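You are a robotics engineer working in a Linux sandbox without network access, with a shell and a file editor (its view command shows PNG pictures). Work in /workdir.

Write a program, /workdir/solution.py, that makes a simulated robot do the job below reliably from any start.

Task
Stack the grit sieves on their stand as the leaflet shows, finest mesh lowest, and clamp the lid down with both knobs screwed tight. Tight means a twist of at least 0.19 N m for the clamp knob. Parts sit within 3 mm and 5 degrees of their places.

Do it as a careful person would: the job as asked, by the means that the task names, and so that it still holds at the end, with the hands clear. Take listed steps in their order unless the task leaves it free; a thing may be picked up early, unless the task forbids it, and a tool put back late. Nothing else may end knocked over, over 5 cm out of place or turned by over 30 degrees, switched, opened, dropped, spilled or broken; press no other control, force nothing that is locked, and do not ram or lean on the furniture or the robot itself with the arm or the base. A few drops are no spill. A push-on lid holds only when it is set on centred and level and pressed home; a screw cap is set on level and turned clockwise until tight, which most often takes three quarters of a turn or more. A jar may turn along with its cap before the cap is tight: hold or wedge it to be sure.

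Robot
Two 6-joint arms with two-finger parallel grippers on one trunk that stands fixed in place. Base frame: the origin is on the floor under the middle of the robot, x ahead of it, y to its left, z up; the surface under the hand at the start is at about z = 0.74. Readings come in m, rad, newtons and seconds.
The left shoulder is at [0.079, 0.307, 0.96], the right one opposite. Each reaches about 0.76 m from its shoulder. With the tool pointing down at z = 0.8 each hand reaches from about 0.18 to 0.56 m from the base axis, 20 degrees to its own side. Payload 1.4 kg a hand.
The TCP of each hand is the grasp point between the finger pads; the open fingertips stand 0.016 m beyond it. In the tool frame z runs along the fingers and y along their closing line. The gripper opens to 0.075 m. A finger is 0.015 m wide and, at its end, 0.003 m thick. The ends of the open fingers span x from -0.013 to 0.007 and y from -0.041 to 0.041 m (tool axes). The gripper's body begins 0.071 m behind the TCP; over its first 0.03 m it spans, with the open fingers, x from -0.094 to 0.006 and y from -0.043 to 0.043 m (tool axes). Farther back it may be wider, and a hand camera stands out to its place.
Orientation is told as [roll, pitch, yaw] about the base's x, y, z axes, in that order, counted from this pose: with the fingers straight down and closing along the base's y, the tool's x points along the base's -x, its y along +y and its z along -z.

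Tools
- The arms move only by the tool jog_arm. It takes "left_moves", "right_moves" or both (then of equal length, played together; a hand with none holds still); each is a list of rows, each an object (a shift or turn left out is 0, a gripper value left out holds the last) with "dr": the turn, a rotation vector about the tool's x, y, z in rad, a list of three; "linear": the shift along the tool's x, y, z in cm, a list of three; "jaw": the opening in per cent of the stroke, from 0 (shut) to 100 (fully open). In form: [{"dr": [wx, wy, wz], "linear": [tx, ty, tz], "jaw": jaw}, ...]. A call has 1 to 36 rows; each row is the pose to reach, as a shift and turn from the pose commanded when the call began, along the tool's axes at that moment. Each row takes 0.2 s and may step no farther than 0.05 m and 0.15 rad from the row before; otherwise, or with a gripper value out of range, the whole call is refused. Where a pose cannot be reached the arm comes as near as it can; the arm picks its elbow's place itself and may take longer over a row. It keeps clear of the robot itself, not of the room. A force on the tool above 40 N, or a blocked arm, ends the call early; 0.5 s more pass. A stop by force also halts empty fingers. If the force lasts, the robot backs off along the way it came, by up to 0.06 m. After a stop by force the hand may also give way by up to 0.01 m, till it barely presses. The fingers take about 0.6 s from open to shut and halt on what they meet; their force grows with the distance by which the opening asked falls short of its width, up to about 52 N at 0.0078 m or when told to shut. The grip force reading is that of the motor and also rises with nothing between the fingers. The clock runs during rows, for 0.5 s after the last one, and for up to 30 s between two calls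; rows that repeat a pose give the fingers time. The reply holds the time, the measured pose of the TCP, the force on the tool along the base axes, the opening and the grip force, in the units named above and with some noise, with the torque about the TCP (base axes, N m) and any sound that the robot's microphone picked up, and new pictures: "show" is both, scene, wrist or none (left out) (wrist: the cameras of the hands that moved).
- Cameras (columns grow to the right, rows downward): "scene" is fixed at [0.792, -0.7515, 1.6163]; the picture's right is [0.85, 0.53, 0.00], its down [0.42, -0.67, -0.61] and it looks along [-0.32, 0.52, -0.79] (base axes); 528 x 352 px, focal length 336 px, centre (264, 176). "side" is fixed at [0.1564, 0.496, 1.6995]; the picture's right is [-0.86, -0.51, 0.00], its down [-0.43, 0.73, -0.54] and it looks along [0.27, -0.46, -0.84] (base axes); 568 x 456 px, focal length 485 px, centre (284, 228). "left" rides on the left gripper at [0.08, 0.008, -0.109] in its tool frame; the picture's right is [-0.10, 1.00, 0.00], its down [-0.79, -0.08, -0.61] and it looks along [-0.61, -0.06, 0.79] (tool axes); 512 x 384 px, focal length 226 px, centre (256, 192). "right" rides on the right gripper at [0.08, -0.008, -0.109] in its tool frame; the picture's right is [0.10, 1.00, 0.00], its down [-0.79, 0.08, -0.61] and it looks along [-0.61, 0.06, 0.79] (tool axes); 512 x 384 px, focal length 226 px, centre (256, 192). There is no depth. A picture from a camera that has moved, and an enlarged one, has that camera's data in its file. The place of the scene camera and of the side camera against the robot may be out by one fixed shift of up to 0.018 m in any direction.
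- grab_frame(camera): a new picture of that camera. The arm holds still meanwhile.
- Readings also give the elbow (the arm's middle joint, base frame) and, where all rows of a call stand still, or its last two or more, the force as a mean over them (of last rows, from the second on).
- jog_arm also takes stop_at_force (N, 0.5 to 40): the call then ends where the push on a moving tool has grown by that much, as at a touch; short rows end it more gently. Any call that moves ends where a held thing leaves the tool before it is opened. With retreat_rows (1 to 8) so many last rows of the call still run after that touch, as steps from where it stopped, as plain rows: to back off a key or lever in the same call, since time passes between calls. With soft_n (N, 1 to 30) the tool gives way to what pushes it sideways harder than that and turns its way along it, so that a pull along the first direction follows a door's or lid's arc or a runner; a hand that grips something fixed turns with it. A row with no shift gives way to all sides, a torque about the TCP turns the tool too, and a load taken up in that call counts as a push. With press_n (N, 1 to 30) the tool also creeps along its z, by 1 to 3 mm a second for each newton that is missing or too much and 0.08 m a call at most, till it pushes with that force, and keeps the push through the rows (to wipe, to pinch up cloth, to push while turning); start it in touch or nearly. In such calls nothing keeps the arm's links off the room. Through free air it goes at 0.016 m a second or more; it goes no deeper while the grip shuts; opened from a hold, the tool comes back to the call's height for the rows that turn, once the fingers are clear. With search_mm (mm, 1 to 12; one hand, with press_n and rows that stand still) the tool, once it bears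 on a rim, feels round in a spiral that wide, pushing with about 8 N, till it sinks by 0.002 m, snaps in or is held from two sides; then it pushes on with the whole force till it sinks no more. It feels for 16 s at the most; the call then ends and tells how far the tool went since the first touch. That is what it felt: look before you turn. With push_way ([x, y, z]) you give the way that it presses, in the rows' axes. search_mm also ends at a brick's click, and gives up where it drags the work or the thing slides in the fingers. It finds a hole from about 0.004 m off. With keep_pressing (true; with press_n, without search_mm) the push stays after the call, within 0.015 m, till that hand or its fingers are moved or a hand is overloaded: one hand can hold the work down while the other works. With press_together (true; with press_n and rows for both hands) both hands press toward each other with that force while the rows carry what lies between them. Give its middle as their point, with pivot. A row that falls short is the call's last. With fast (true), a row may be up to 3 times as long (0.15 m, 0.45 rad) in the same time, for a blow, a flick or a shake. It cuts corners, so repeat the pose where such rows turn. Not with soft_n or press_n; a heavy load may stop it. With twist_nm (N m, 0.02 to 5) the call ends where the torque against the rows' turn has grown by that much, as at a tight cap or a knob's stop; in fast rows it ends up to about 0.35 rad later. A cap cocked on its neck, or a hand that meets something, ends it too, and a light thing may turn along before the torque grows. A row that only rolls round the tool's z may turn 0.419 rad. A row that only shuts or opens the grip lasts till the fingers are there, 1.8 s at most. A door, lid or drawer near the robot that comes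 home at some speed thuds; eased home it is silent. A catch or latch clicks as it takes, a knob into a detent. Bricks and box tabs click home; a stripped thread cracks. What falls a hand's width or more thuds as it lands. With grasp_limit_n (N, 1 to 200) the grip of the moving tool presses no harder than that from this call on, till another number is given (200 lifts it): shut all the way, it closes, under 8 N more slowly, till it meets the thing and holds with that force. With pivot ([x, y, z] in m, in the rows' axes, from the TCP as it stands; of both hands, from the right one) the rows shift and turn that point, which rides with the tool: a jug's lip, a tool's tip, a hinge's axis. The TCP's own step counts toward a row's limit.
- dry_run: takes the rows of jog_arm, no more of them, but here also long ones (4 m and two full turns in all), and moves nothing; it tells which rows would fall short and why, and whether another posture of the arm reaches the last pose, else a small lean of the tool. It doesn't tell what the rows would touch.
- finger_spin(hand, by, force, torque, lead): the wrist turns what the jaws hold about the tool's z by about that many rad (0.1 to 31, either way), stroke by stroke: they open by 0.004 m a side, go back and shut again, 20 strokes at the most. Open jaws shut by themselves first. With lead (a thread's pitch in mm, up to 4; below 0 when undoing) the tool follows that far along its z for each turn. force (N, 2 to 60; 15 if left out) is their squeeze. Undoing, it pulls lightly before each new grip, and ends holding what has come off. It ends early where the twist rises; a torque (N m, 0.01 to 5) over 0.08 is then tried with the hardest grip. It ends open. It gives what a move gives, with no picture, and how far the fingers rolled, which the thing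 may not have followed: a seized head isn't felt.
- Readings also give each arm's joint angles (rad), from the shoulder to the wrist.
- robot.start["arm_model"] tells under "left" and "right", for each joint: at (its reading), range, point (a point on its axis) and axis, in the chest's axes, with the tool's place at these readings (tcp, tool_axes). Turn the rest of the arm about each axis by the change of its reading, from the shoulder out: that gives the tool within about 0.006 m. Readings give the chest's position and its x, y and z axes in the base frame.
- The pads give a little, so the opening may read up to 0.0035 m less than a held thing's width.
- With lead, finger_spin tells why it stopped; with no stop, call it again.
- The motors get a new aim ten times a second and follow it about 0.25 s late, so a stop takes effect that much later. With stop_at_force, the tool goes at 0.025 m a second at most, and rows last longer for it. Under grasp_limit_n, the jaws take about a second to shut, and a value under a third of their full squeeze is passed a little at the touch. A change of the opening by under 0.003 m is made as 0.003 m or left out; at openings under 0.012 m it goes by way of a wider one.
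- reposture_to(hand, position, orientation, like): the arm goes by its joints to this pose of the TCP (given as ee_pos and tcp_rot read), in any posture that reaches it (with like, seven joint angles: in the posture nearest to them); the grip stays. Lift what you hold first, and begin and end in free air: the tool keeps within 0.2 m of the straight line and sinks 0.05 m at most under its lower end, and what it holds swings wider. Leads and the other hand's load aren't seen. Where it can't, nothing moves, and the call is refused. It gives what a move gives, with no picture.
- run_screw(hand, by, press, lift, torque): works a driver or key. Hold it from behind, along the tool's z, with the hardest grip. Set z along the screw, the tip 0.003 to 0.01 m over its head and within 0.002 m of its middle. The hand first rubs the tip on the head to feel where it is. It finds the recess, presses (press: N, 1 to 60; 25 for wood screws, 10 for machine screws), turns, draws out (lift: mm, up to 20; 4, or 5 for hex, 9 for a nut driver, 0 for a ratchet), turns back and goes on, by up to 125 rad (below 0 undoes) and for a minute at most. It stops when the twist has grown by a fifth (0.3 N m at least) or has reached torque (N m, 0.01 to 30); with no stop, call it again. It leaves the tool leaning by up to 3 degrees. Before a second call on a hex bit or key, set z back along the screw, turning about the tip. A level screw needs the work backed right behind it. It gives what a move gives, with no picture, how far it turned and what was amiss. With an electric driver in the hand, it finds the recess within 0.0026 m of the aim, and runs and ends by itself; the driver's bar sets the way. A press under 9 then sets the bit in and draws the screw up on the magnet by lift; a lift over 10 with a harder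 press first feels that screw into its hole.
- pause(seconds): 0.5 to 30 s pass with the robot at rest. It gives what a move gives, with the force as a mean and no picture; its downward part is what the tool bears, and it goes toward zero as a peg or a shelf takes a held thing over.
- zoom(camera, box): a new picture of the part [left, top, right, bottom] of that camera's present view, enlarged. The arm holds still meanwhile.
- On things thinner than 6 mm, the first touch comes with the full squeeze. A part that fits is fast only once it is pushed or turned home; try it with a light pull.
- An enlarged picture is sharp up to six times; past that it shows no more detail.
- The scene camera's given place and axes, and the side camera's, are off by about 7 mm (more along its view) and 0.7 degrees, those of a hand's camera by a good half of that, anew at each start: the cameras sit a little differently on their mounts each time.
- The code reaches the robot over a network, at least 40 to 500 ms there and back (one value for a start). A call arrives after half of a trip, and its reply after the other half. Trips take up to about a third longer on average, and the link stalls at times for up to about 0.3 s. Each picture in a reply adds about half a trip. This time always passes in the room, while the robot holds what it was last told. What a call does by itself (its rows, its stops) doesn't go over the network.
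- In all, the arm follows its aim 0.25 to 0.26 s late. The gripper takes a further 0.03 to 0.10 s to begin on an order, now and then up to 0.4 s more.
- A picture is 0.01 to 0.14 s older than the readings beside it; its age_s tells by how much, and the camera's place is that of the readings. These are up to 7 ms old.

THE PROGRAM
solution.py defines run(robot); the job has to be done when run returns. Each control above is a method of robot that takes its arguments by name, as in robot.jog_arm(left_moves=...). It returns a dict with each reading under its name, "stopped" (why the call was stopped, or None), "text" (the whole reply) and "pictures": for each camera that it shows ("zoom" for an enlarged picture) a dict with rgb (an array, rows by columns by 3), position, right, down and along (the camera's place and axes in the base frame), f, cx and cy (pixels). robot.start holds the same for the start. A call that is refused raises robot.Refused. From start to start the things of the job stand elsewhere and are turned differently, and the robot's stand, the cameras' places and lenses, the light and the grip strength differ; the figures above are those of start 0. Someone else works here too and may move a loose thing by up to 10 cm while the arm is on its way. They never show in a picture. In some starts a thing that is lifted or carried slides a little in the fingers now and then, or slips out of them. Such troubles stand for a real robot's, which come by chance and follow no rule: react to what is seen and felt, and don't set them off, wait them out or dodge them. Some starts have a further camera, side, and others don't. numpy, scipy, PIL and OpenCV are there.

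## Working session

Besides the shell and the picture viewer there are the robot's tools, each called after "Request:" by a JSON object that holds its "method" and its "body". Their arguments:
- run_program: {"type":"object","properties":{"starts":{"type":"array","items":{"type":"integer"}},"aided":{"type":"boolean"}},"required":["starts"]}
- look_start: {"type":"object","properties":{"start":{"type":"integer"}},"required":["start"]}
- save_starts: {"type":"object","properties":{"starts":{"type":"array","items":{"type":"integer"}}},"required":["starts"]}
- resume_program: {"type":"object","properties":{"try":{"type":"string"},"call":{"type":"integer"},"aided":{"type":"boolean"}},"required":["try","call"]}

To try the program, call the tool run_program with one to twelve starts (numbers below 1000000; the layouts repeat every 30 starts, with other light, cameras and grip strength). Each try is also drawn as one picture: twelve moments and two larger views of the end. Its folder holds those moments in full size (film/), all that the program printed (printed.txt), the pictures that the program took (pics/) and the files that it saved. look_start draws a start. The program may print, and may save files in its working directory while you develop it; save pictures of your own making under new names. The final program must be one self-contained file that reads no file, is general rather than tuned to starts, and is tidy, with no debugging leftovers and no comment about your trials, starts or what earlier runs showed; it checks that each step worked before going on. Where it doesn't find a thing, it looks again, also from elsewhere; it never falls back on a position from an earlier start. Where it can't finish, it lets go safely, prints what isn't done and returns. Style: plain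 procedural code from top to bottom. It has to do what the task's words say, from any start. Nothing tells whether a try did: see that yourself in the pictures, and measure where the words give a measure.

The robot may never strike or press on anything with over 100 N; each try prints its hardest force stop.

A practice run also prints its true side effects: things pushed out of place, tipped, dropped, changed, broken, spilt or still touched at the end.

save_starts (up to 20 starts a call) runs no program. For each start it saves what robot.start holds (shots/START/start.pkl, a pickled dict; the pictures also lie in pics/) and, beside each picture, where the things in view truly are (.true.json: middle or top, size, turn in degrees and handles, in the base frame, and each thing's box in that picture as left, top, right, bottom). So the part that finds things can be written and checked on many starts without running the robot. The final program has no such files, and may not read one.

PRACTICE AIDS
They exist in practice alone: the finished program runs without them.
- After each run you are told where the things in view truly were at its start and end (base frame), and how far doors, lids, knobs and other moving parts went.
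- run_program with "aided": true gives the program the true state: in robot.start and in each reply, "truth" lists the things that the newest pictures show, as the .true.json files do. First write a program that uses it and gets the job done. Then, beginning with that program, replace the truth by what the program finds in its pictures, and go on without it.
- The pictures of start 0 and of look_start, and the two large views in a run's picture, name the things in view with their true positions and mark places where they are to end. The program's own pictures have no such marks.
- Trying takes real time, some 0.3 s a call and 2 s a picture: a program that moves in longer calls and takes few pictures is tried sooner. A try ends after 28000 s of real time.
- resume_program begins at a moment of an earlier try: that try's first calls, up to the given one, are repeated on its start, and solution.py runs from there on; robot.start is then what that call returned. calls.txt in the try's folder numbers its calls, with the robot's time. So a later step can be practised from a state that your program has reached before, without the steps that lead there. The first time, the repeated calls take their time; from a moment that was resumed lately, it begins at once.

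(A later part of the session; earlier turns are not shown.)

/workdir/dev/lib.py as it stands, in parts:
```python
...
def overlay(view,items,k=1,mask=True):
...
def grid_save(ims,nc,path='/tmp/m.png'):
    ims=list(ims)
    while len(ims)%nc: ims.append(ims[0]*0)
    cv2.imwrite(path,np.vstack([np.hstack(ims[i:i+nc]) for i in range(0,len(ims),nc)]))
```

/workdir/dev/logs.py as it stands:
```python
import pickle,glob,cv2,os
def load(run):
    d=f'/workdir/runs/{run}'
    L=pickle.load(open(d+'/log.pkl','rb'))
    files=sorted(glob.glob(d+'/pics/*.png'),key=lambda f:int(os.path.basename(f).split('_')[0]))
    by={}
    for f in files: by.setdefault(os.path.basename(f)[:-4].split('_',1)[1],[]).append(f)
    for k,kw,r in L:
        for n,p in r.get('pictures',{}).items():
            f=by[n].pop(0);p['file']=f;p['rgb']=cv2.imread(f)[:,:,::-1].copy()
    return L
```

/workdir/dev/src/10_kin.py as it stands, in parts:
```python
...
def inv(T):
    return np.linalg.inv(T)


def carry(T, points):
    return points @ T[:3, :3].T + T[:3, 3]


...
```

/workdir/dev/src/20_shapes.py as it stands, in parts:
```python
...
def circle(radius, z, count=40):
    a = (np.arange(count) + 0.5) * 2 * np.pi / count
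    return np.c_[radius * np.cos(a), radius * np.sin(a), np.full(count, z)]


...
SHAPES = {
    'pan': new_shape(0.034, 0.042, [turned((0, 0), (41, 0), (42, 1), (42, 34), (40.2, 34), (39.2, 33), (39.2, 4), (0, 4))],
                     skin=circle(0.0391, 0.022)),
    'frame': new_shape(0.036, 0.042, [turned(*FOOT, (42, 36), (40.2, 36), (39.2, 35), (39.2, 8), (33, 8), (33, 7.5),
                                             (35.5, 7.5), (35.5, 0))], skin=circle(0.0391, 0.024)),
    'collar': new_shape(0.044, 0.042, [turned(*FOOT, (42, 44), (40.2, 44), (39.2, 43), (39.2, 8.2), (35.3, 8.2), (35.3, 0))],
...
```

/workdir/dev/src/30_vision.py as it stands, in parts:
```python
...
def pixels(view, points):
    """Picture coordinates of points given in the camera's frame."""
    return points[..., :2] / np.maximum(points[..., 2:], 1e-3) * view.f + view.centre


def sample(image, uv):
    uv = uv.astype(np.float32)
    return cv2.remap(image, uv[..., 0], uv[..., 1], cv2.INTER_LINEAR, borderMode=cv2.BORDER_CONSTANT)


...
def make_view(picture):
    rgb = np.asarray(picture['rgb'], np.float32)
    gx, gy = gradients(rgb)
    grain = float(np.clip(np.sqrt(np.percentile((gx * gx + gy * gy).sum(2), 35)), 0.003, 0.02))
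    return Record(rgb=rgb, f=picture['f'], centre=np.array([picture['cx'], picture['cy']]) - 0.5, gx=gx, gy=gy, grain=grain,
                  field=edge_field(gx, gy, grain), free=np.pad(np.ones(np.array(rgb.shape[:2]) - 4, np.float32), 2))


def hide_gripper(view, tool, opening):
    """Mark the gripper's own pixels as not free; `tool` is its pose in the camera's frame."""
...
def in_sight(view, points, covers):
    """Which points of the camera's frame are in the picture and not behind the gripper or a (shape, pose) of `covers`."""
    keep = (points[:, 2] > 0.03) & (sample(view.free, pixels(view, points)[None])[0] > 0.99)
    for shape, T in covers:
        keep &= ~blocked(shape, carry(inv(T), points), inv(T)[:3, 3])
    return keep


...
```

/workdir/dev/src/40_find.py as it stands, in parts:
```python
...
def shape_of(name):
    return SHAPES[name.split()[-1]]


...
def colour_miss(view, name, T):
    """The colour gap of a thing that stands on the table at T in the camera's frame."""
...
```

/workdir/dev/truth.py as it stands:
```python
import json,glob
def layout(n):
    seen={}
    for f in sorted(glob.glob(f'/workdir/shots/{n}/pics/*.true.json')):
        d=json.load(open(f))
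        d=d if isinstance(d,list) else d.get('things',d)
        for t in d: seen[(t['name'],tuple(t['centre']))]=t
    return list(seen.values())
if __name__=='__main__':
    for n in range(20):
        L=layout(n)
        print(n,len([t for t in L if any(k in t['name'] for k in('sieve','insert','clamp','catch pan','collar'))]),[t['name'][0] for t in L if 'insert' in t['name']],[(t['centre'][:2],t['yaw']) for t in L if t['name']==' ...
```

```bash
cd /workdir; for s in 10; do echo == $s; sed -n '/plan knob/,$p' runs/017_start$s/trace.txt | grep -v '^[0-9]*   see' | grep -v '^[0-9]*   jog.*err.*w [0-9.]* $' | cut -c1-250 | head -150; done
```

```text
== 10
424 plan knob left stops 0 ease 0.875 0.64 pitch 35.0 off [-0.008 0] to [0.545 0.1 0.972]
432 width 24.7
435 aside None
437 miss [1.0 -1.2 12.1] tilt 0.506 yaw 0.005
441 miss [-0.2 -0.1 0.5] tilt 0.165 yaw -0.156
442 lower p [-0.9 -0 15.7] yaw -20.7 F [1.3 0.7 0.1] M [0.03 0 0.05]
443 lower p [-0.6 -0.2 15.0] yaw -20.7 F [0.8 0.4 0.7] M [-0.02 0.04 0]
444 lower p [-0.1 -0.3 11.9] yaw -20.7 F [1.8 0.6 0.1] M [-0.05 0 0.01]
445 lower p [-0.1 -0.4 9.5] yaw -20.7 F [-0.3 1.2 -0.1] M [0.01 0.01 -0.01]
446 lower p [0.3 -1.0 9.1] yaw -20.8 F [0.4 0.3 4.8] M [-0.01 0.02 -0.04]
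447 seen p [-0.2 -0.5 8.9] yaw -20.8 F [0.4 0.3 4.8] M [-0.01 0.02 -0.04]
447 range -30.0 30.0
448 stroke 0 total 30 p [-0.7 -0.5 9.0] yaw -50.3 F [1.8 -1.0 3.1] M [0.1 0.09 -0.04]
451 knob at [-0.4 0.3 8.9]
453 shut p [-1.2 -0.7 8.5] yaw 9.1 F [-0.3 -0.4 2.8] M [0.13 0.04 -0.03]
454 stroke 1 total 89 p [-1.3 1.1 8.7] yaw -50.4 F [-1.4 -0.3 -2.1] M [0.05 -0.12 0.01]
457 knob at [-0.2 0.8 8.9]
459 shut p [0.4 0.4 8.1] yaw 9.4 F [1.2 -1.5 3.6] M [0.14 0.07 -0.02]
460 stroke 2 total 149 p [-0.3 -0.1 8.1] yaw -50.9 F [0.4 -1.5 -1.5] M [0.02 -0.02 0.02]
463 knob at [-0.1 0.8 8.6]
465 shut p [-0.2 -0.1 7.9] yaw 9.3 F [-0.6 2.3 0.8] M [-0.14 -0.02 0.01]
466 stroke 3 total 209 p [-0.9 0.4 8.0] yaw -50.8 F [-2.1 -0.5 -3.2] M [0.08 -0.07 0.01]
469 knob at [-0.8 0.3 8.4]
471 shut p [0.4 0.3 8.1] yaw 9.3 F [-1.1 1.8 -0.3] M [-0.1 -0.06 -0.02]
472 stroke 4 total 269 p [-0.4 -0.8 8.3] yaw -50.4 F [0.7 -0.9 -3.7] M [-0.14 0.01 0.01]
475 knob at [-0.5 0.3 8.4]
477 shut p [-0.7 0.2 6.9] yaw 9.6 F [-1.0 0.7 0.7] M [-0.11 -0.05 -0.03]
478 stroke 5 total 329 p [-1.2 0.5 6.9] yaw -50.7 F [-0.9 -1.2 -3.3] M [-0.03 -0.12 -0.01]
481 knob at [-0.5 0 7.9]
483 shut p [-1.4 -0.2 7.3] yaw 9.4 F [-0.2 0.1 0.2] M [0 0.02 -0.01]
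484 stroke 6 total 389 p [-1.6 0.8 7.3] yaw -50.5 F [0.5 -0.4 2.2] M [-0.01 0.08 0.02]
487 knob at [-0.3 0.7 7.8]
489 shut p [-0.2 0.3 6.8] yaw 9.3 F [-0.4 0.8 -0.2] M [0 0.01 0.03]
490 stroke 7 total 449 p [-0.6 -0 7.2] yaw -50.2 F [-0.1 0 -4.0] M [-0.02 -0.05 0]
493 knob at [-0.5 0.2 7.5]
495 shut p [-0.5 -0.4 6.7] yaw 9.4 F [0.1 0 3.1] M [0 0.02 -0.01]
496 stroke 8 total 508 p [-1.2 0 6.8] yaw -49.9 F [-0.6 0.3 -3.4] M [-0.06 0.02 0.02]
499 knob at [-0.2 0.3 7.4]
501 shut p [-0.2 -0.4 7.0] yaw 9.6 F [-1.4 0.8 0] M [0 -0.06 -0.03]
502 stroke 9 total 569 p [-0.6 -0.1 7.3] yaw -50.9 F [-0.6 -0.5 -2.9] M [-0.16 0.06 -0.01]
505 knob at [-0.5 0.1 7.1]
507 shut p [-1.3 -0.2 4.8] yaw 9.0 F [1.2 -0.9 0.1] M [-0.08 -0.01 -0.04]
508 stroke 10 total 627 p [-1.5 0.4 5.0] yaw -49.9 F [-0.8 0.4 -5.0] M [-0.08 0.02 -0.03]
511 knob at [-0.3 0.4 7.1]
513 shut p [-1.3 -0.1 6.1] yaw 9.2 F [0.9 0.6 0.8] M [-0.1 0.12 0.01]
514 stroke 11 total 687 p [-1.2 0.7 6.1] yaw -50.1 F [-0.7 0.2 -2.6] M [0.05 0.1 0]
517 knob at [-0.3 0.3 6.8]
519 shut p [0 -0.3 6.1] yaw 9.4 F [-0.8 0.3 2.7] M [0.05 0.13 0.02]
520 stroke 12 total 747 p [-0.4 -0.1 6.0] yaw -50.7 F [-1.1 -0.3 -2.9] M [-0.03 -0.05 0.05]
523 knob at [-0.4 0.6 6.5]
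525 shut p [0.3 0.3 6.4] yaw 9.2 F [-1.3 0.1 -0.2] M [-0.04 -0.01 0.01]
526 stroke 13 total 806 p [-0.5 -0 6.5] yaw -50.5 F [-0.7 -0.8 -2.5] M [-0.04 -0.01 0.03]
529 knob at [-0.8 0.3 6.7]
531 shut p [-0.2 0.2 6.4] yaw 9.2 F [0.8 -0.3 0.8] M [-0.04 0.05 -0.01]
532 stroke 14 total 866 p [-0.8 -0.5 6.4] yaw -50.1 F [-1.1 1.5 -0.2] M [-0.04 -0.14 0.01]
535 knob at [-0.6 0.6 6.1]
537 shut p [-0.2 0.3 5.5] yaw 9.4 F [0.9 -2.1 2.7] M [0.03 0.08 0]
538 stroke 15 total 926 p [-0.7 0 5.4] yaw -50.7 F [0.6 -0.9 1.0] M [0.01 -0.03 0.02]
541 knob at [-0.6 0.4 6.0]
543 shut p [-0.5 -0.4 6.0] yaw 9.6 F [-0.4 0.5 -0.6] M [0.02 -0.04 0.02]
544 stroke 16 total 986 p [-0.7 0.4 6.0] yaw -50.7 F [-2.3 0.6 -0.9] M [0.03 -0.14 0.03]
547 knob at [-0.4 0.4 5.9]
549 shut p [-0.5 0.2 5.1] yaw 9.4 F [1.4 -0.1 0.8] M [0.08 0.04 0.03]
550 stroke 17 total 1046 p [-1.3 -0.4 4.8] yaw -50.0 F [0.3 -0.2 -1.9] M [-0.02 0.19 0.07]
553 knob at [-0.5 0.3 5.5]
555 shut p [0.2 0.2 5.1] yaw 9.2 F [1.3 -0.5 3.3] M [0.05 0.07 -0.01]
556 stroke 18 total 1105 p [-0.4 -0.1 4.8] yaw -50.1 F [0.1 0.1 1.6] M [-0.02 -0.12 0.04]
559 knob at [-0.5 0.2 5.3]
561 shut p [-0.7 -0 4.0] yaw 9.3 F [0.7 0.3 1.9] M [-0.03 0.01 0.02]
562 stroke 19 total 1165 p [-0.8 0.5 4.0] yaw -50.5 F [-1.7 -0.8 -4.3] M [-0.02 0 0.04]
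565 knob at [-0.6 0.3 5.3]
567 shut p [-0.6 0.2 4.5] yaw 9.5 F [-0.5 0.2 -0.1] M [-0.09 -0.13 -0.06]
568 stroke 20 total 1224 p [-1.1 0.4 4.6] yaw -50.1 F [0.1 0.5 -3.1] M [-0.12 0.03 -0.03]
571 knob at [-0.7 0.6 5.0]
573 shut p [-1.7 -0 4.7] yaw 9.3 F [-0.9 -0.2 0.3] M [-0.12 0.02 -0.03]
574 stroke 21 total 1284 p [-1.5 1.0 4.3] yaw -50.1 F [-2.7 1.6 -0.7] M [0.02 -0.16 0]
577 knob at [-0.7 0.7 5.0]
579 shut p [-1.2 -0.2 3.5] yaw 9.2 F [-1.4 -0.5 -0.2] M [0.03 -0.04 0.01]
580 stroke 22 total 1343 p [-1.5 0.8 3.5] yaw -50.1 F [-1.6 -0.5 -1.4] M [-0.01 -0.07 0.05]
583 knob at [-0.4 0.3 4.4]
585 shut p [-0.3 -0.1 4.2] yaw 9.2 F [0.1 -0.5 2.0] M [-0.08 -0.02 0.03]
586 stroke 23 total 1402 p [-1.0 -0.4 3.7] yaw -49.9 F [-1.9 -0.9 -0.8] M [0.03 -0.01 0.04]
589 knob at [-0.7 0.4 4.3]
591 shut p [-0.6 -0.1 2.9] yaw 9.2 F [-0.1 -1.2 -0.1] M [0 -0.01 0.05]
592 stroke 24 total 1462 p [-1.0 0.1 2.7] yaw -50.3 F [-0.9 0.4 -2.8] M [0.07 -0.09 0]
595 knob at [-0.8 0.2 4.1]
597 shut p [-0.3 -0.1 3.3] yaw 9.4 F [0.6 -1.2 2.9] M [-0.02 0.01 0.03]
598 stroke 25 total 1521 p [-1.0 -0.6 3.5] yaw -50.2 F [-0.6 0.4 -3.4] M [-0.03 -0.02 0.08]
601 knob at [-0.3 0.2 4.4]
603 shut p [0.5 0.3 5.5] yaw 9.3 F [-0.6 0 2.0] M [0.01 -0.04 0]
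604 stroke 26 total 1580 p [-0.9 -2.2 5.0] yaw -49.9 F [0.9 -0.6 0.4] M [-0.19 0.29 0.02]
607 knob at [-0.5 0.6 3.7]
609 shut p [-0.6 -0.4 4.7] yaw 9.2 F [0.7 0.6 -0.1] M [0.14 -0.08 0.04]
610 stroke 27 total 1640 p [-0.6 0 4.1] yaw -50.5 F [-2.2 -0.1 0.5] M [0.09 -0.18 0.01]
613 knob at [-0.6 0.5 3.5]
615 shut p [-1.1 -0.1 2.5] yaw 9.3 F [0.2 0.1 2.0] M [-0.13 0.16 0.01]
616 stroke 28 total 1700 p [-1.1 0.8 2.2] yaw -50.3 F [-0.5 0.5 -3.1] M [0 0.11 0.06]
619 knob at [-0.5 0.3 3.3]
621 shut p [-1.5 0.2 3.0] yaw 9.0 F [-0.9 0.3 -0.4] M [0.15 -0.05 0.03]
622 stroke 29 total 1759 p [-1.8 0.1 2.9] yaw -49.9 F [-1.0 0 -3.6] M [0 0.1 0.04]
625 knob at [-0.7 0.3 3.1]
627 shut p [-1.0 -0.4 1.2] yaw 9.2 F [-0.4 2.0 -0.9] M [-0.14 0.03 0.03]
628 stroke 30 total 1818 p [-1.3 0.7 1.4] yaw -50.2 F [-0.4 -2.1 -4.5] M [0.07 -0.08 0.07]
631 knob at [-0.5 0.4 3.1]
633 shut p [-0.4 -0.1 4.0] yaw 9.4 F [0.9 1.2 1.6] M [-0.23 -0.02 -0.02]
634 stroke 31 total 1877 p [-0.8 -0.1 3.6] yaw -50.1 F [-0.8 -0.9 0.2] M [0.06 -0.07 0]
637 knob at [-0.7 0.5 2.8]
639 shut p [-0.5 -0 1.7] yaw 9.4 F [0.5 0.1 1.8] M [-0.11 -0.03 -0.02]
640 stroke 32 total 1937 p [-0.7 0.2 1.8] yaw -50.4 F [0.9 -0.8 -4.4] M [-0.07 0.19 0.02]
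643 knob at [-0.3 0.9 2.5]
645 shut p [-0.2 0 3.4] yaw 9.2 F [-0.2 -0.7 1.1] M [0.07 -0.05 0.06]
646 stroke 33 total 1997 p [-0.9 0.1 2.8] yaw -50.2 F [-0.9 -1.1 0.4] M [0.06 -0.07 0.04]
649 knob at [-0.7 0.3 2.4]
651 shut p [-1.4 -0.7 2.7] yaw 9.1 F [-0.1 -0.2 1.0] M [0.17 -0.03 0.01]
652 stroke 34 total 2056 p [-1.7 -0.1 2.2] yaw -50.2 F [-3.6 0.7 -1.1] M [-0.06 -0.18 0.02]
655 knob at [-0.7 0.3 1.9]
657 shut p [-1.2 -0.2 3.2] yaw 9.4 F [-1.8 0.9 0] M [0.11 -0.01 0.03]
658 stroke 35 total 2116 p [-1.4 0.3 2.7] yaw -50.4 F [-0.5 1.7 0] M [0 -0.01 0.03]
661 knob at [-0.5 0.4 1.9]
663 shut p [0.3 0.2 1.9] yaw 9.2 F [-0.6 -1.5 2.5] M [-0.03 0 0.03]
664 stroke 36 total 2175 p [-0.5 0.3 1.5] yaw -50.0 F [-1.7 -1.1 0.2] M [0.06 -0.23 0.11]
667 knob at [-0.3 0.5 1.6]
669 shut p [-0.8 0 1.9] yaw 9.1 F [1.4 -1.6 0.9] M [0.17 -0.01 0.05]
670   jog l 16 None {'twist_nm': 0.25} err [-4.7 -7.0 -1.0] F [-1.2 -0.4 -3.0] M [0.15 0.06 -0.07] w 24.2 stopped in row 4 (left hand): the torque grew by the amount asked; the commanded pose is now the measured one
670 stroke 37 total 2186 p [-1.2 -0.6 1.9] yaw -1.7 F [-1.2 -0.4 -3.0] M [0.15 0.06 -0.07]
671 more total 2186 p [-0.6 0.4 1.9] yaw -2.1 F [-0.9 -1.2 2.9] M [0.15 -0.06 0.18]
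672 more total 2188 p [-0.6 0.2 1.8] yaw -4.2 F [-2.1 -0.5 -0.3] M [0.04 -0.08 0.25]
673 more total 2191 p [-0.6 0.2 1.6] yaw -6.4 F [-3.8 -0.5 0.3] M [0.15 -0.18 0.42]
674 more total 2192 p [-0.7 0.1 1.9] yaw -7.9 F [-0.7 0.2 4.4] M [-0.25 0.02 0.33]
675 more total 2195 p [-0.7 0.5 1.5] yaw -10.6 F [-1.9 -1.2 3.2] M [-0.11 0.01 0.37]
676 more total 2196 p [-0.9 0.3 1.5] yaw -12.2 F [-2.4 -0.6 -0.2] M [-0.19 0.08 0.37]
677 more total 2199 p [-0.7 0.4 1.7] yaw -14.5 F [-1.5 -2.1 3.3] M [-0.06 0.02 0.47]
678 more total 2201 p [-0.8 0.3 2.1] yaw -16.7 F [-0.1 -2.5 2.5] M [0.01 0.12 0.59]
679 more total 2203 p [-0.8 0.5 1.3] yaw -18.5 F [-3.7 -1.8 4.0] M [-0.2 0.13 0.49]
680 more total 2205 p [-0.9 0.5 1.3] yaw -20.7 F [-3.4 -0.2 4.2] M [-0.24 0.13 0.55]
681 more total 2207 p [-0.9 0.2 1.3] yaw -22.7 F [-2.5 0 1.6] M [-0.3 0.13 0.59]
682 more total 2209 p [-0.5 0.5 1.4] yaw -25.1 F [-2.3 0.3 2.7] M [-0.24 0.14 0.63]
684 plan knob left stops 0 ease 0.945 0.716 pitch 15.0 off [-0.005 0] to [0.418 0.19 0.972]
686 plan knob left stops 0 ease 0.945 0.716 pitch 15.0 off [-0.005 0] to [0.418 0.19 0.972]
694 width 24.5
697 aside None
699 miss [0.9 1.0 14.0] tilt 0.00428 yaw -0.193
701 miss [-0.2 -0.4 3.3] tilt 0.238 yaw 0.062
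705 miss [1.0 0.8 0.2] tilt 0.472 yaw 0.155
709 miss [-0.6 0.4 1.6] tilt 0.247 yaw -0.122
710 lower p [-0.8 0.5 16.8] yaw -13.0 F [-0.2 -0.5 -0.5] M [0 -0.01 -0.03]
711 lower p [-0 0.3 14.2] yaw -13.0 F [1.3 0.2 0.8] M [0 -0.01 -0.01]
712 lower p [0.4 -0.3 11.9] yaw -12.9 F [0.8 -0.3 4.4] M [-0.19 0.16 0.03]
713 seen p [0 -0.1 12.0] yaw -13.0 F [0.8 -0.3 4.4] M [-0.19 0.16 0.03]
713 range -60.0 52.5
```

```bash
cd /workdir && for s in 10 1 19 3 4; do echo == $s; sed -n '/plan knob/,$p' runs/017_start$s/trace.txt | grep -v '^[0-9]*   see' | grep -v '^[0-9]*   jog.*err.*w [0-9.]* $' | grep -v 'shut p\|knob at\|width\|aside\|^[0-9]* miss' | awk '{ if ($2=="stroke") { if (last!="" && ($3==0)) print last; if ($3==0) print; last=$0; } else { if (last!="" ) {print last; last=""}; print } }' | cut -c1-150 | tail -n +$([ $s = 10 ] && echo 26 || echo 1); done
```

```text
== 10
686 plan knob left stops 0 ease 0.945 0.716 pitch 15.0 off [-0.005 0] to [0.418 0.19 0.972]
710 lower p [-0.8 0.5 16.8] yaw -13.0 F [-0.2 -0.5 -0.5] M [0 -0.01 -0.03]
711 lower p [-0 0.3 14.2] yaw -13.0 F [1.3 0.2 0.8] M [0 -0.01 -0.01]
712 lower p [0.4 -0.3 11.9] yaw -12.9 F [0.8 -0.3 4.4] M [-0.19 0.16 0.03]
713 seen p [0 -0.1 12.0] yaw -13.0 F [0.8 -0.3 4.4] M [-0.19 0.16 0.03]
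713 range -60.0 52.5
714 stroke 0 total 59 p [0.2 -0.2 11.8] yaw -72.4 F [-0.7 -0.4 0.8] M [0 -0.02 0.03]
822 stroke 18 total 2080 p [0.1 -0.5 5.9] yaw -72.5 F [-0.4 0 2.1] M [-0.1 0.23 0]
828   jog l 27 None {'twist_nm': 0.25} err [-2.4 0.1 -0.9] F [0 -0.3 0.4] M [0.08 -0.21 -0.01] w 24.2 stopped in row 22 (left hand): the torque grew b
828 stroke 19 total 2172 p [-0.6 0.3 4.2] yaw -52.6 F [0 -0.3 0.4] M [0.08 -0.21 -0.01]
831 real time 2979.3 cpu 115.1
== 1
406 plan knob right stops 0 ease 0.875 0.638 pitch 35.0 off [-0.008 0] to [0.574 -0.207 0.972]
428 lower p [0.1 -0.2 13.9] yaw 8.9 F [0.9 -0.5 0.9] M [0.02 0.02 -0.01]
429 lower p [-0.2 0 12.3] yaw 9.0 F [-1.5 0 3.4] M [0 0.04 0.02]
430 lower p [-0.3 -0.2 11.9] yaw 8.9 F [-1.1 0.2 4.1] M [0.04 0.05 -0.02]
431 seen p [0.1 0 12.2] yaw 8.9 F [-1.1 0.2 4.1] M [0.04 0.05 -0.02]
431 range -22.5 30.0
432 stroke 0 total 22 p [-0.7 -1.1 11.1] yaw -13.3 F [-2.7 -0.5 0.7] M [0.01 0.04 -0.01]
666 stroke 39 total 2054 p [-3.3 -0.4 0.6] yaw -12.8 F [-1.6 0.2 0.3] M [-0.05 -0.01 -0.03]
673 plan knob right stops 0 ease 0.946 0.716 pitch 15.0 off [-0.005 0] to [0.42 -0.231 0.972]
675 plan knob right stops 0 ease 0.946 0.716 pitch 15.0 off [-0.005 0] to [0.42 -0.231 0.972]
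693 lower p [-0.1 -0.6 14.2] yaw 8.6 F [0.3 0.5 0.3] M [-0.03 0.03 0.03]
694 lower p [-0.4 -0.3 12.8] yaw 8.7 F [1.7 0.5 0.1] M [0 0.01 0.05]
695 lower p [-1.1 -0.5 10.1] yaw 8.6 F [0 0.8 0.5] M [-0.05 0.02 0]
696 lower p [-1.0 -0.5 9.6] yaw 8.7 F [0.2 0.8 7.0] M [-0.39 0.14 0.02]
697 seen p [-0.9 -0.4 10.0] yaw 8.7 F [0.2 0.8 7.0] M [-0.39 0.14 0.02]
697 range -60.0 67.5
698 stroke 0 total 60 p [-0.6 -0.4 9.4] yaw -51.1 F [2.4 1.7 6.6] M [-0.2 0.4 0.03]
794 stroke 16 total 2094 p [-1.6 1.0 2.9] yaw -50.9 F [-3.2 -1.4 -5.6] M [0.17 -0.37 -0.01]
800   jog r 30 None {'twist_nm': 0.25} err [-0.1 -5.8 -0.4] F [-0.1 1.0 0] M [-0.15 0.01 -0.03] w 24.2 stopped in row 18 (right hand): the torque grew
800 stroke 17 total 2170 p [-1.5 -0.8 2.9] yaw -0.422 F [-0.1 1.0 0] M [-0.15 0.01 -0.03]
803 real time 2864.5 cpu 126.4
== 19
363 plan knob right stops 0 ease 0.91 0.677 pitch 25.0 off [-0.007 0] to [0.535 -0.275 0.972]
385 lower p [-0.5 -0.1 14.3] yaw 7.5 F [0.7 -0.2 -0.3] M [0.01 0 -0.02]
386 lower p [-0.6 -0.4 13.1] yaw 7.5 F [1.0 0.7 0.9] M [-0.04 0.02 -0.02]
387 lower p [-0.9 -0.3 9.5] yaw 7.4 F [0.9 0.3 1.2] M [-0.02 -0.04 0.01]
388 lower p [-1.0 -0.3 9.0] yaw 7.4 F [1.0 0.8 4.1] M [-0.23 0.13 0]
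389 seen p [-1.1 -0.2 9.2] yaw 7.5 F [1.0 0.8 4.1] M [-0.23 0.13 0]
389 range -37.5 30.0
390 stroke 0 total 37 p [-1.0 0.3 8.5] yaw -29.9 F [-2.6 -0.7 -0.2] M [0.04 -0.05 0]
576 stroke 31 total 2114 p [-1.0 0.4 3.6] yaw -28.9 F [-0.7 0.3 0.7] M [-0.09 0.11 -0.01]
582   jog r 17 None {'twist_nm': 0.25} err [-1.4 -0.1 -0.7] F [-0.3 0.9 0] M [0.04 -0.11 -0.09] w 24.9 stopped in row 13 (right hand): the torque grew
582 stroke 32 total 2168 p [-1.6 1.0 1.4] yaw -16.7 F [-0.3 0.9 0] M [0.04 -0.11 -0.09]
583 more total 2169 p [-1.5 0.8 1.4] yaw -17.2 F [-0.6 -1.4 -0.6] M [0.2 -0.12 0.15]
584 more total 2171 p [-1.5 0.8 1.6] yaw -19.2 F [-1.0 -0.8 -0.7] M [0.12 0.04 0.17]
585 more total 2173 p [-1.5 0.7 1.7] yaw -21.1 F [1.8 -0.3 1.3] M [0.15 0.23 0.2]
586 more total 2175 p [-1.6 -0.6 1.7] yaw -23.0 F [0.6 0.8 0] M [0.01 0.08 0.29]
587 more total 2177 p [-1.6 0.4 1.8] yaw -25.0 F [1.4 -0.4 0.5] M [0.1 0.21 0.29]
588 more total 2179 p [-1.5 0.6 1.8] yaw -26.9 F [0.2 -0.6 -4.4] M [0.23 -0.06 0.38]
589 more total 2181 p [-1.5 0.1 2.0] yaw -29.4 F [0.4 -0.6 -1.8] M [0.12 0.01 0.38]
590 more total 2183 p [-1.6 0.3 1.8] yaw -31.5 F [-1.4 -1.4 -3.9] M [0.19 0.1 0.41]
591 more total 2185 p [-1.3 0.4 1.8] yaw -33.7 F [-1.3 -0.9 -5.2] M [0.3 -0.07 0.45]
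593 plan knob right stops 0 ease 0.946 0.715 pitch 15.0 off [-0.005 0] to [0.381 -0.254 0.972]
595 plan knob right stops 0 ease 0.946 0.715 pitch 15.0 off [-0.005 0] to [0.381 -0.254 0.972]
617 lower p [0 -0.5 15.4] yaw 7.3 F [-0.4 0.2 1.1] M [0 0 0.04]
618 lower p [-1.3 -1.1 13.2] yaw 7.3 F [1.0 -0.5 0.5] M [0 0.02 -0.01]
619 lower p [-1.5 -0.9 10.6] yaw 7.3 F [-0.2 2.0 2.6] M [-0.27 -0.02 -0.02]
620 lower p [-1.4 -0.9 10.2] yaw 7.4 F [-0.8 0.7 7.2] M [-0.31 0.05 -0.03]
621 seen p [-1.5 -1.0 10.3] yaw 7.3 F [-0.8 0.7 7.2] M [-0.31 0.05 -0.03]
621 range -67.5 67.5
622 stroke 0 total 67 p [-1.3 -0.8 9.7] yaw -59.9 F [0.4 -0.9 7.1] M [-0.05 0.01 0.01]
712 stroke 15 total 2085 p [-1.6 0.6 3.5] yaw -60.0 F [-2.5 -0.7 -1.1] M [0.19 -0.39 -0.05]
718   jog r 32 None {'twist_nm': 0.25} err [-4.6 -1.8 -1.1] F [0 -0.1 1.5] M [0.08 0 -0.06] w 24.4 stopped in row 20 (right hand): the torque grew by 
718 stroke 16 total 2170 p [-2.6 -0.5 2.6] yaw -10.7 F [0 -0.1 1.5] M [0.08 0 -0.06]
721 real time 2878.4 cpu 113.5
== 3
452 plan knob right stops 1 ease 0.893 0.895 pitch 30.0 off [-0.007 0] to [0.44 -0.2 0.74]
466 lower p [2.8 -0.3 10.3] yaw 15.0 F [0.5 0.2 -0.1] M [0.02 0.04 0.01]
467 lower p [2.4 -0.5 8.0] yaw 15.0 F [0.2 0.3 0.1] M [0.03 0.02 -0.03]
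468 lower p [2.8 -1.3 5.4] yaw 14.9 F [-0.7 0.1 0.6] M [-0.01 0 -0.01]
469 lower p [2.9 -1.3 2.2] yaw 14.9 F [-1.1 -0.7 -1.3] M [0 0 -0.01]
470 lower p [2.1 -1.5 -0.1] yaw 14.9 F [-0.9 -0.1 -0.1] M [0 -0.05 0.03]
471   jog r 3 None {'stop_at_force': 8} err [1.4 0 2.1] F [0.1 0.9 0.5] M [0.02 -0.01 -0.01] w 24.0 stopped in row 3 (right hand): the force on the to
471 lower p [3.4 -0.9 -0.5] yaw 15.0 F [0.1 0.9 0.5] M [0.02 -0.01 -0.01]
472 seen p [3.2 -0.9 -0.3] yaw 15.0 F [0.1 0.9 0.5] M [0.02 -0.01 -0.01]
472 range -75.0 75.0
473 stroke 0 total 75 p [4.1 -0.4 -0.8] yaw -59.9 F [0.6 -0.6 2.0] M [0 0.02 -0.01]
707 stroke 39 total 5917 p [54.9 -38.6 -0.5] yaw -59.6 F [-1.7 0.1 0.7] M [0.02 0.03 0]
714 plan knob left stops 0 ease 0.875 0.639 pitch 35.0 off [-0.008 0] to [0.474 -0.003 0.972]
717 plan knob left stops 0 ease 0.875 0.639 pitch 35.0 off [-0.008 0] to [0.474 -0.003 0.972]
739 lower p [-0.6 0.7 14.9] yaw -34.0 F [0.8 0.1 0.8] M [0 0.03 0.03]
740 lower p [-0.4 0.6 10.9] yaw -34.0 F [0.5 -1.3 0] M [-0.03 0.02 -0.01]
741 lower p [-0.8 0.8 8.9] yaw -34.0 F [-0.4 0.8 2.6] M [0.03 -0.01 0.01]
742 lower p [-1.0 1.0 8.3] yaw -34.0 F [0.4 -1.0 3.3] M [0.11 -0.01 0.01]
743 lower p [-0.9 0.9 7.9] yaw -34.1 F [-2.0 0.4 6.1] M [0.07 0.04 0.05]
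744 seen p [-0.8 0.9 7.7] yaw -34.1 F [-2.0 0.4 6.1] M [0.07 0.04 0.05]
744 range -37.5 37.5
745 stroke 0 total 37 p [-1.5 -0.5 7.8] yaw -71.4 F [-1.4 1.0 0.8] M [-0.04 0 0]
913 stroke 28 total 2134 p [-1.8 -0.5 1.6] yaw -70.5 F [0.2 -0.7 0.5] M [-0.13 0.24 0.02]
919   jog l 19 None {'twist_nm': 0.25} err [-2.5 -3.7 0.8] F [-0.9 0 1.7] M [0.2 -0.18 -0.09] w 24.2 stopped in row 9 (left hand): the torque grew by 
919 stroke 29 total 2170 p [-1.7 0.2 1.9] yaw -33.1 F [-0.9 0 1.7] M [0.2 -0.18 -0.09]
922 real time 2330.3 cpu 126.4
== 4
394 plan knob right stops 0 ease 0.877 0.638 pitch 35.0 off [-0.008 0] to [0.568 -0.284 0.972]
423 lower p [0.4 0.2 14.3] yaw 0.341 F [0.2 -0.3 -1.1] M [-0.01 0.03 0.03]
424 lower p [0.7 0.6 13.2] yaw 0.483 F [-0.1 0.1 1.5] M [-0.04 0.01 0.05]
425 lower p [0.3 0.6 12.5] yaw 0.463 F [-2.0 -0.1 4.1] M [-0.01 -0.05 0.03]
426 seen p [0.5 0.2 12.2] yaw 0.328 F [-2.0 -0.1 4.1] M [-0.01 -0.05 0.03]
426 range -37.5 45.0
427 stroke 0 total 39 p [-2.9 -0.8 10.7] yaw -38.4 F [-3.9 -3.0 -0.2] M [0.3 -0.24 -0.06]
577 stroke 25 total 2093 p [-1.4 -0.2 1.9] yaw -36.7 F [-0.2 -0.4 -0.7] M [0.14 -0.2 0.04]
583   jog r 21 None {'twist_nm': 0.25} err [0.1 1.8 -1.9] F [1.5 -0.9 1.5] M [0.11 -0.05 -0.04] w 24.3 stopped in row 20 (right hand): the torque grew
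583 stroke 26 total 2173 p [-1.7 0.6 1.6] yaw -34.1 F [1.5 -0.9 1.5] M [0.11 -0.05 -0.04]
584 more total 2174 p [-1.8 0.6 1.7] yaw -34.8 F [-1.6 -1.1 -0.1] M [0.16 0.01 0.19]
585 more total 2176 p [-2.3 0.5 2.4] yaw -37.1 F [-2.0 -1.9 -4.1] M [0.22 -0.27 0.18]
586 more total 2178 p [-2.7 -0.3 2.8] yaw -38.9 F [-1.1 0.1 -4.9] M [0.13 -0.24 0.22]
587 more total 2179 p [-2.8 -0.8 2.7] yaw -40.5 F [-1.1 -1.1 -2.3] M [0.4 -0.01 0.37]
588 more total 2182 p [-4.3 -1.5 4.0] yaw -43.6 F [-1.5 -2.3 -1.8] M [0.62 -0.16 0.31]
594   jog r 21 None {'twist_nm': 0.25} err [-1.6 -6.3 0.1] F [-3.3 1.0 0] M [-0.14 -0.37 -0.22] w 24.0 stopped in row 2 (right hand): the torque grew 
594 stroke 27 total 2183 p [-1.8 -1.1 2.5] yaw 44.5 F [-3.3 1.0 0] M [-0.14 -0.37 -0.22]
595 more total 2184 p [-0.7 -0.1 2.8] yaw 43.8 F [4.6 -2.5 0.6] M [0.16 0.47 0.21]
596 more total 2185 p [-0.5 -1.6 2.6] yaw 42.7 F [0.8 -0.5 0] M [0.12 -0.03 0.36]
597 more total 2187 p [-0.3 -0.9 2.4] yaw 40.3 F [5.0 -0.8 -1.8] M [0.19 0.16 0.38]
598 more total 2190 p [-0.4 -2.6 2.8] yaw 38.1 F [6.2 -1.2 -4.1] M [0.28 0.25 0.48]
599 more total 2192 p [-0.9 -2.0 2.3] yaw 36.2 F [3.6 -0.2 -8.3] M [0.31 -0.01 0.46]
600 more total 2194 p [-2.0 -3.9 2.9] yaw 33.3 F [6.0 -2.3 -3.8] M [0.31 0.3 0.41]
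601 more total 2197 p [-4.1 -6.2 3.1] yaw 30.3 F [5.0 -3.8 -2.8] M [0.37 0.16 0.48]
602 more total 2199 p [-4.1 -5.5 2.9] yaw 28.5 F [3.9 -6.0 -2.1] M [0.23 0.14 0.5]
603 more total 2201 p [-3.8 -4.7 2.9] yaw 26.6 F [2.5 -6.0 -0.6] M [0.1 0.21 0.59]
604 more total 2204 p [-3.7 -4.3 3.0] yaw 23.9 F [3.5 -7.7 -1.2] M [-0.03 0.24 0.61]
605 more total 2206 p [-3.6 -3.9 2.8] yaw 22.1 F [1.0 -7.3 0] M [0 0.15 0.7]
606 more total 2208 p [-3.6 -3.2 3.0] yaw 19.8 F [0.2 -7.9 -0.4] M [-0.22 -0.09 0.59]
608 plan knob right stops 0 ease 0.692 0.6 pitch 45.0 off [-0.008 0] to [0.412 -0.286 0.972]
610 plan knob right stops 0 ease 0.693 0.6 pitch 45.0 off [-0.008 0] to [0.412 -0.286 0.972]
636 lower p [0.6 -0.3 14.8] yaw 7.7 F [0 -0.1 1.0] M [-0.02 0.04 0.02]
637 lower p [1.7 -0.3 14.6] yaw 7.7 F [0.1 0.3 1.5] M [0.02 0.01 0.01]
638 lower p [2.9 -0.2 14.5] yaw 7.8 F [-0.5 0 2.7] M [0 0.04 0.03]
639 lower p [4.5 -0.2 14.2] yaw 7.8 F [-0.8 0.4 5.2] M [0.02 0.05 -0.03]
640 seen p [4.5 -0.3 14.2] yaw 7.7 F [-0.8 0.4 5.2] M [0.02 0.05 -0.03]
640 range -75.0 60.0
641 stroke 0 total 75 p [1.7 -5.4 13.1] yaw -67.1 F [0.6 -1.2 3.1] M [-0.01 -0.02 -0.02]
641 stroke 0 total 75 p [1.7 -5.4 13.1] yaw -67.1 F [0.6 -1.2 3.1] M [-0.01 -0.02 -0.02]
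642 SOUND heard: thud
643 SOUND heard: thud
836 stroke 39 total 5319 p [6.2 -0.9 14.1] yaw -67.5 F [-1.6 -1.1 0] M [-0.01 -0.04 -0.01]
843 real time 2219.1 cpu 122.1
```

```bash
cd /workdir
sed -n '/plan yellow/,$p' runs/017_start6/trace.txt | cut -c1-170 | head -40; sed -n '/plan yellow/,$p' runs/017_start6/trace.txt | grep -v '^[0-9]*   ' | cut -c1-170 | tail -20; grep 'knob at' runs/017_start10/trace.txt | sed -n 38,42p
```

```text
177 plan yellow insert right stops 0 ease 0.883 0.851 pitch 25.0 off [-0.007 0] to [0.48 0.044 0.818]
178   jog l 29 None  err [1.6 -0.1 1.3] F [0.1 0.1 -0.2] M [-0.01 0.02 0.02] w 21.6 
179   jog r 13 0.03  err [-1.1 -0.9 -0.7] F [0.4 0.5 0.2] M [0.02 0 0.01] w 29.9 
181   see yellow insert sc 0.68 sh 1.00 d [-0.1 0.2 2.2] tilt 0.1 sd [0.1 0.1 0.1] v0181_83.jpg
182   jog r 2 None  err [-0.4 -0.4 -0] F [-0.4 -0.1 -0.8] M [-0.04 0 0.02] w 29.9 
184   jog r 10 0.075  err [-1.4 -1.4 2.8] F [-0.5 0.4 0.2] M [-0.04 -0.02 0] w 74.5 
186 MOVED yellow insert [0.286 -0.353] [0.287 -0.352 0.739] score 0.686
186 plan yellow insert right stops 0 ease 0.883 0.848 pitch 25.0 off [-0.007 0] to [0.479 0.044 0.818]
187   jog r 10 0.03  err [-2.9 1.7 -3.3] F [-2.0 -0.2 -0.7] M [0 0 0.02] w 29.7 
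189   see yellow insert sc 0.68 sh 1.00 d [-0.7 -0.6 1.6] tilt 0.1 sd [0.1 0.1 0.1] v0189_84.jpg
190   jog r 2 None  err [-0 0.5 -0.5] F [-1.6 0.2 -1.0] M [0.01 0.01 0.02] w 29.7 
192   jog r 10 0.075  err [2.6 -0.8 0.3] F [0.9 0.3 -0.1] M [0.02 0 0] w 75.0 
194 MOVED yellow insert [0.286 -0.353] [0.287 -0.353 0.738] score 0.699
194 plan yellow insert right stops 0 ease 0.851 0.87 pitch 30.0 off [-0.007 0] to [0.479 0.044 0.818]
195   jog r 10 0.03  err [-2.2 -1.0 1.7] F [-0.3 -0.1 0.6] M [0.01 0.01 -0.01] w 30.4 
197   see yellow insert sc 0.70 sh 1.00 d [-1.1 -0.3 1.4] tilt 0.1 sd [0.1 0.1 0.1] v0197_85.jpg
198   jog r 2 None  err [-0.7 0.9 0.2] F [0.1 -0.5 0] M [0 -0.02 0.01] w 30.4 
200   jog r 10 0.075  err [0.1 1.9 -1.8] F [0.2 0.7 -0.6] M [0 0.01 0.02] w 75.0 
202 MOVED yellow insert [0.286 -0.353] [0.287 -0.353 0.738] score 0.707
202 plan yellow insert right stops 0 ease 0.851 0.846 pitch 25.0 off [-0.007 0] to [0.479 0.044 0.818]
203   jog r 10 0.03  err [-0.7 0.1 1.1] F [-1.3 -0.4 0.7] M [0.02 -0.03 0.01] w 29.9 
205   see yellow insert sc 0.69 sh 1.00 d [-1.0 0 1.4] tilt 0.1 sd [0.1 0.1 0.2] v0205_86.jpg
206   jog r 2 None  err [-0.4 -0.8 -0.2] F [0.5 -0.4 0.4] M [-0.01 -0.03 0.05] w 29.9 
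208   jog r 10 0.075  err [-0.8 -2.4 4.1] F [0.2 1.2 -0.5] M [-0.03 -0.02 0.03] w 74.5 
210 MOVED yellow insert [0.287 -0.353] [0.287 -0.353 0.738] score 0.695
210 plan yellow insert right stops 0 ease 0.856 0.846 pitch 25.0 off [-0.007 0] to [0.479 0.044 0.818]
211   jog r 10 0.03  err [0.6 2.9 -4.1] F [-1.0 0.4 0.9] M [0 0.02 0.04] w 29.9 
213   see yellow insert sc 0.70 sh 1.00 d [-0.7 0.1 1.2] tilt 0.1 sd [0.1 0.1 0.1] v0213_87.jpg
214   jog r 2 None  err [-0.7 -1.5 0.2] F [0.6 0.1 0.6] M [-0.04 -0.01 -0.04] w 29.9 
216   jog r 10 0.075  err [-4.0 0 1.8] F [-0.2 0.1 -0.3] M [-0.03 -0.01 0] w 74.5 
218 MOVED yellow insert [0.286 -0.353] [0.287 -0.353 0.739] score 0.709
218 plan yellow insert right stops 0 ease 0.863 0.846 pitch 25.0 off [-0.007 0] to [0.479 0.044 0.818]
219   jog r 10 0.03  err [3.5 -1.2 -0.2] F [-0.5 -0.4 1.1] M [-0.02 -0.01 0.03] w 29.9 
221   see yellow insert sc 0.69 sh 1.00 d [-0.9 -0.2 1.3] tilt 0.2 sd [0.1 0.1 0.1] v0221_88.jpg
222   jog r 2 None  err [-0.3 0.1 0] F [0.1 -0.1 0.6] M [-0.01 -0.02 0.01] w 29.9 
223 MOVED yellow insert [0.287 -0.353] [0.286 -0.354 0.74] score 0.665
223 plan yellow insert right stops 0 ease 0.756 0.836 pitch 40.0 off [-0.008 0] to [0.479 0.044 0.818]
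224   jog r 7 0.03  err [-1.6 0.7 -1.2] F [-0.5 0.3 0.2] M [0 0 0] w 29.9 
226   see yellow insert sc 0.72 sh 1.00 d [-0.6 1.0 1.5] tilt 0.2 sd [0.1 0.1 0.1] v0226_89.jpg
227   jog r 2 None  err [-0.9 -0.4 0.7] F [0.9 0.8 0.7] M [-0.01 0.04 0.02] w 29.9 
194 plan yellow insert right stops 0 ease 0.851 0.87 pitch 30.0 off [-0.007 0] to [0.479 0.044 0.818]
202 MOVED yellow insert [0.286 -0.353] [0.287 -0.353 0.738] score 0.707
202 plan yellow insert right stops 0 ease 0.851 0.846 pitch 25.0 off [-0.007 0] to [0.479 0.044 0.818]
210 MOVED yellow insert [0.287 -0.353] [0.287 -0.353 0.738] score 0.695
210 plan yellow insert right stops 0 ease 0.856 0.846 pitch 25.0 off [-0.007 0] to [0.479 0.044 0.818]
218 MOVED yellow insert [0.286 -0.353] [0.287 -0.353 0.739] score 0.709
218 plan yellow insert right stops 0 ease 0.863 0.846 pitch 25.0 off [-0.007 0] to [0.479 0.044 0.818]
223 MOVED yellow insert [0.287 -0.353] [0.286 -0.354 0.74] score 0.665
223 plan yellow insert right stops 0 ease 0.756 0.836 pitch 40.0 off [-0.008 0] to [0.479 0.044 0.818]
231 MOVED yellow insert [0.286 -0.354] [0.287 -0.353 0.738] score 0.707
231 plan yellow insert right stops 0 ease 0.861 0.846 pitch 25.0 off [-0.007 0] to [0.479 0.044 0.818]
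241 MOVED yellow insert [0.286 -0.353] [0.287 -0.353 0.738] score 0.689
241 plan yellow insert right stops 0 ease 0.838 0.87 pitch 30.0 off [-0.007 0] to [0.479 0.044 0.818]
249 MOVED yellow insert [0.286 -0.353] [0.287 -0.352 0.738] score 0.731
249 plan yellow insert right stops 0 ease 0.303 0.836 pitch 40.0 off [-0.008 0] to [0.479 0.044 0.818]
257 MOVED yellow insert [0.287 -0.352] [0.287 -0.353 0.738] score 0.698
257 plan yellow insert right stops 0 ease 0.573 0.836 pitch 40.0 off [-0.008 0] to [0.479 0.044 0.818]
265 MOVED yellow insert [0.287 -0.353] [0.287 -0.353 0.738] score 0.701
265 plan yellow insert right stops 0 ease 0.587 0.836 pitch 40.0 off [-0.008 0] to [0.479 0.044 0.818]
270 real time 458.1 cpu 113.1
717 knob at [0.3 0.1 12.2]
723 knob at [0.1 0.2 11.3]
729 knob at [0.5 -0.1 11.2]
735 knob at [0.8 0.5 10.7]
741 knob at [0.3 0.1 10.4]
```

```bash
cd /workdir/dev && cat >> lib.py <<'EOF'
def sights(run):
    """yields (record, view, covers) of a run's traced sights"""
    L=load(run);at,S=pickle.load(open(f'/workdir/runs/{run}/sights.pkl','rb'))
    for s in S:
        s=Record(**s)
        def view(s=s):
            v=make_view(L[s.call-at][2]['pictures']['zoom']);hide_gripper(v,inv(s.eye),s.width+.002*bool(s.held));return v
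        s.view=view;s.cov=[(SHAPES[k],T) for k,T in s.covers]
        yield s
EOF
python - <<'EOF'
from lib import *
ims=[]
for s in sights('017_start6'):
    if s.call in(181,189,226):
        v=s.view();print(s.call,colour_miss(v,s.name,s.fit.T))
        shape=shape_of(s.name)
        for points in (shape.skin, circle(shape.radius + 0.025, 0)):
            p=carry(s.fit.T,points);p=p[in_sight(v,p,[(shape,s.fit.T)])];print(len(p),np.median(sample(v.rgb,pixels(v,p)[None])[0],0) if len(p) else '')
        ims.append(overlay(v,[(shape,s.fit.T,(0,255,0))]))
grid_save(ims,3)
EOF
```

```text
181 1.8767952742615683
50 [254.541  253.4141 168.3496]
31 [221.209  192.0635 160.4375]
189 2.12241647982464
50 [254.313  254.3027 189.3398]
31 [248.0625 214.625  178.2168]
226 2.121430896192667
50 [254.5986 254.2686 196.3223]
26 [231.6172 201.8262 169.0957]
```

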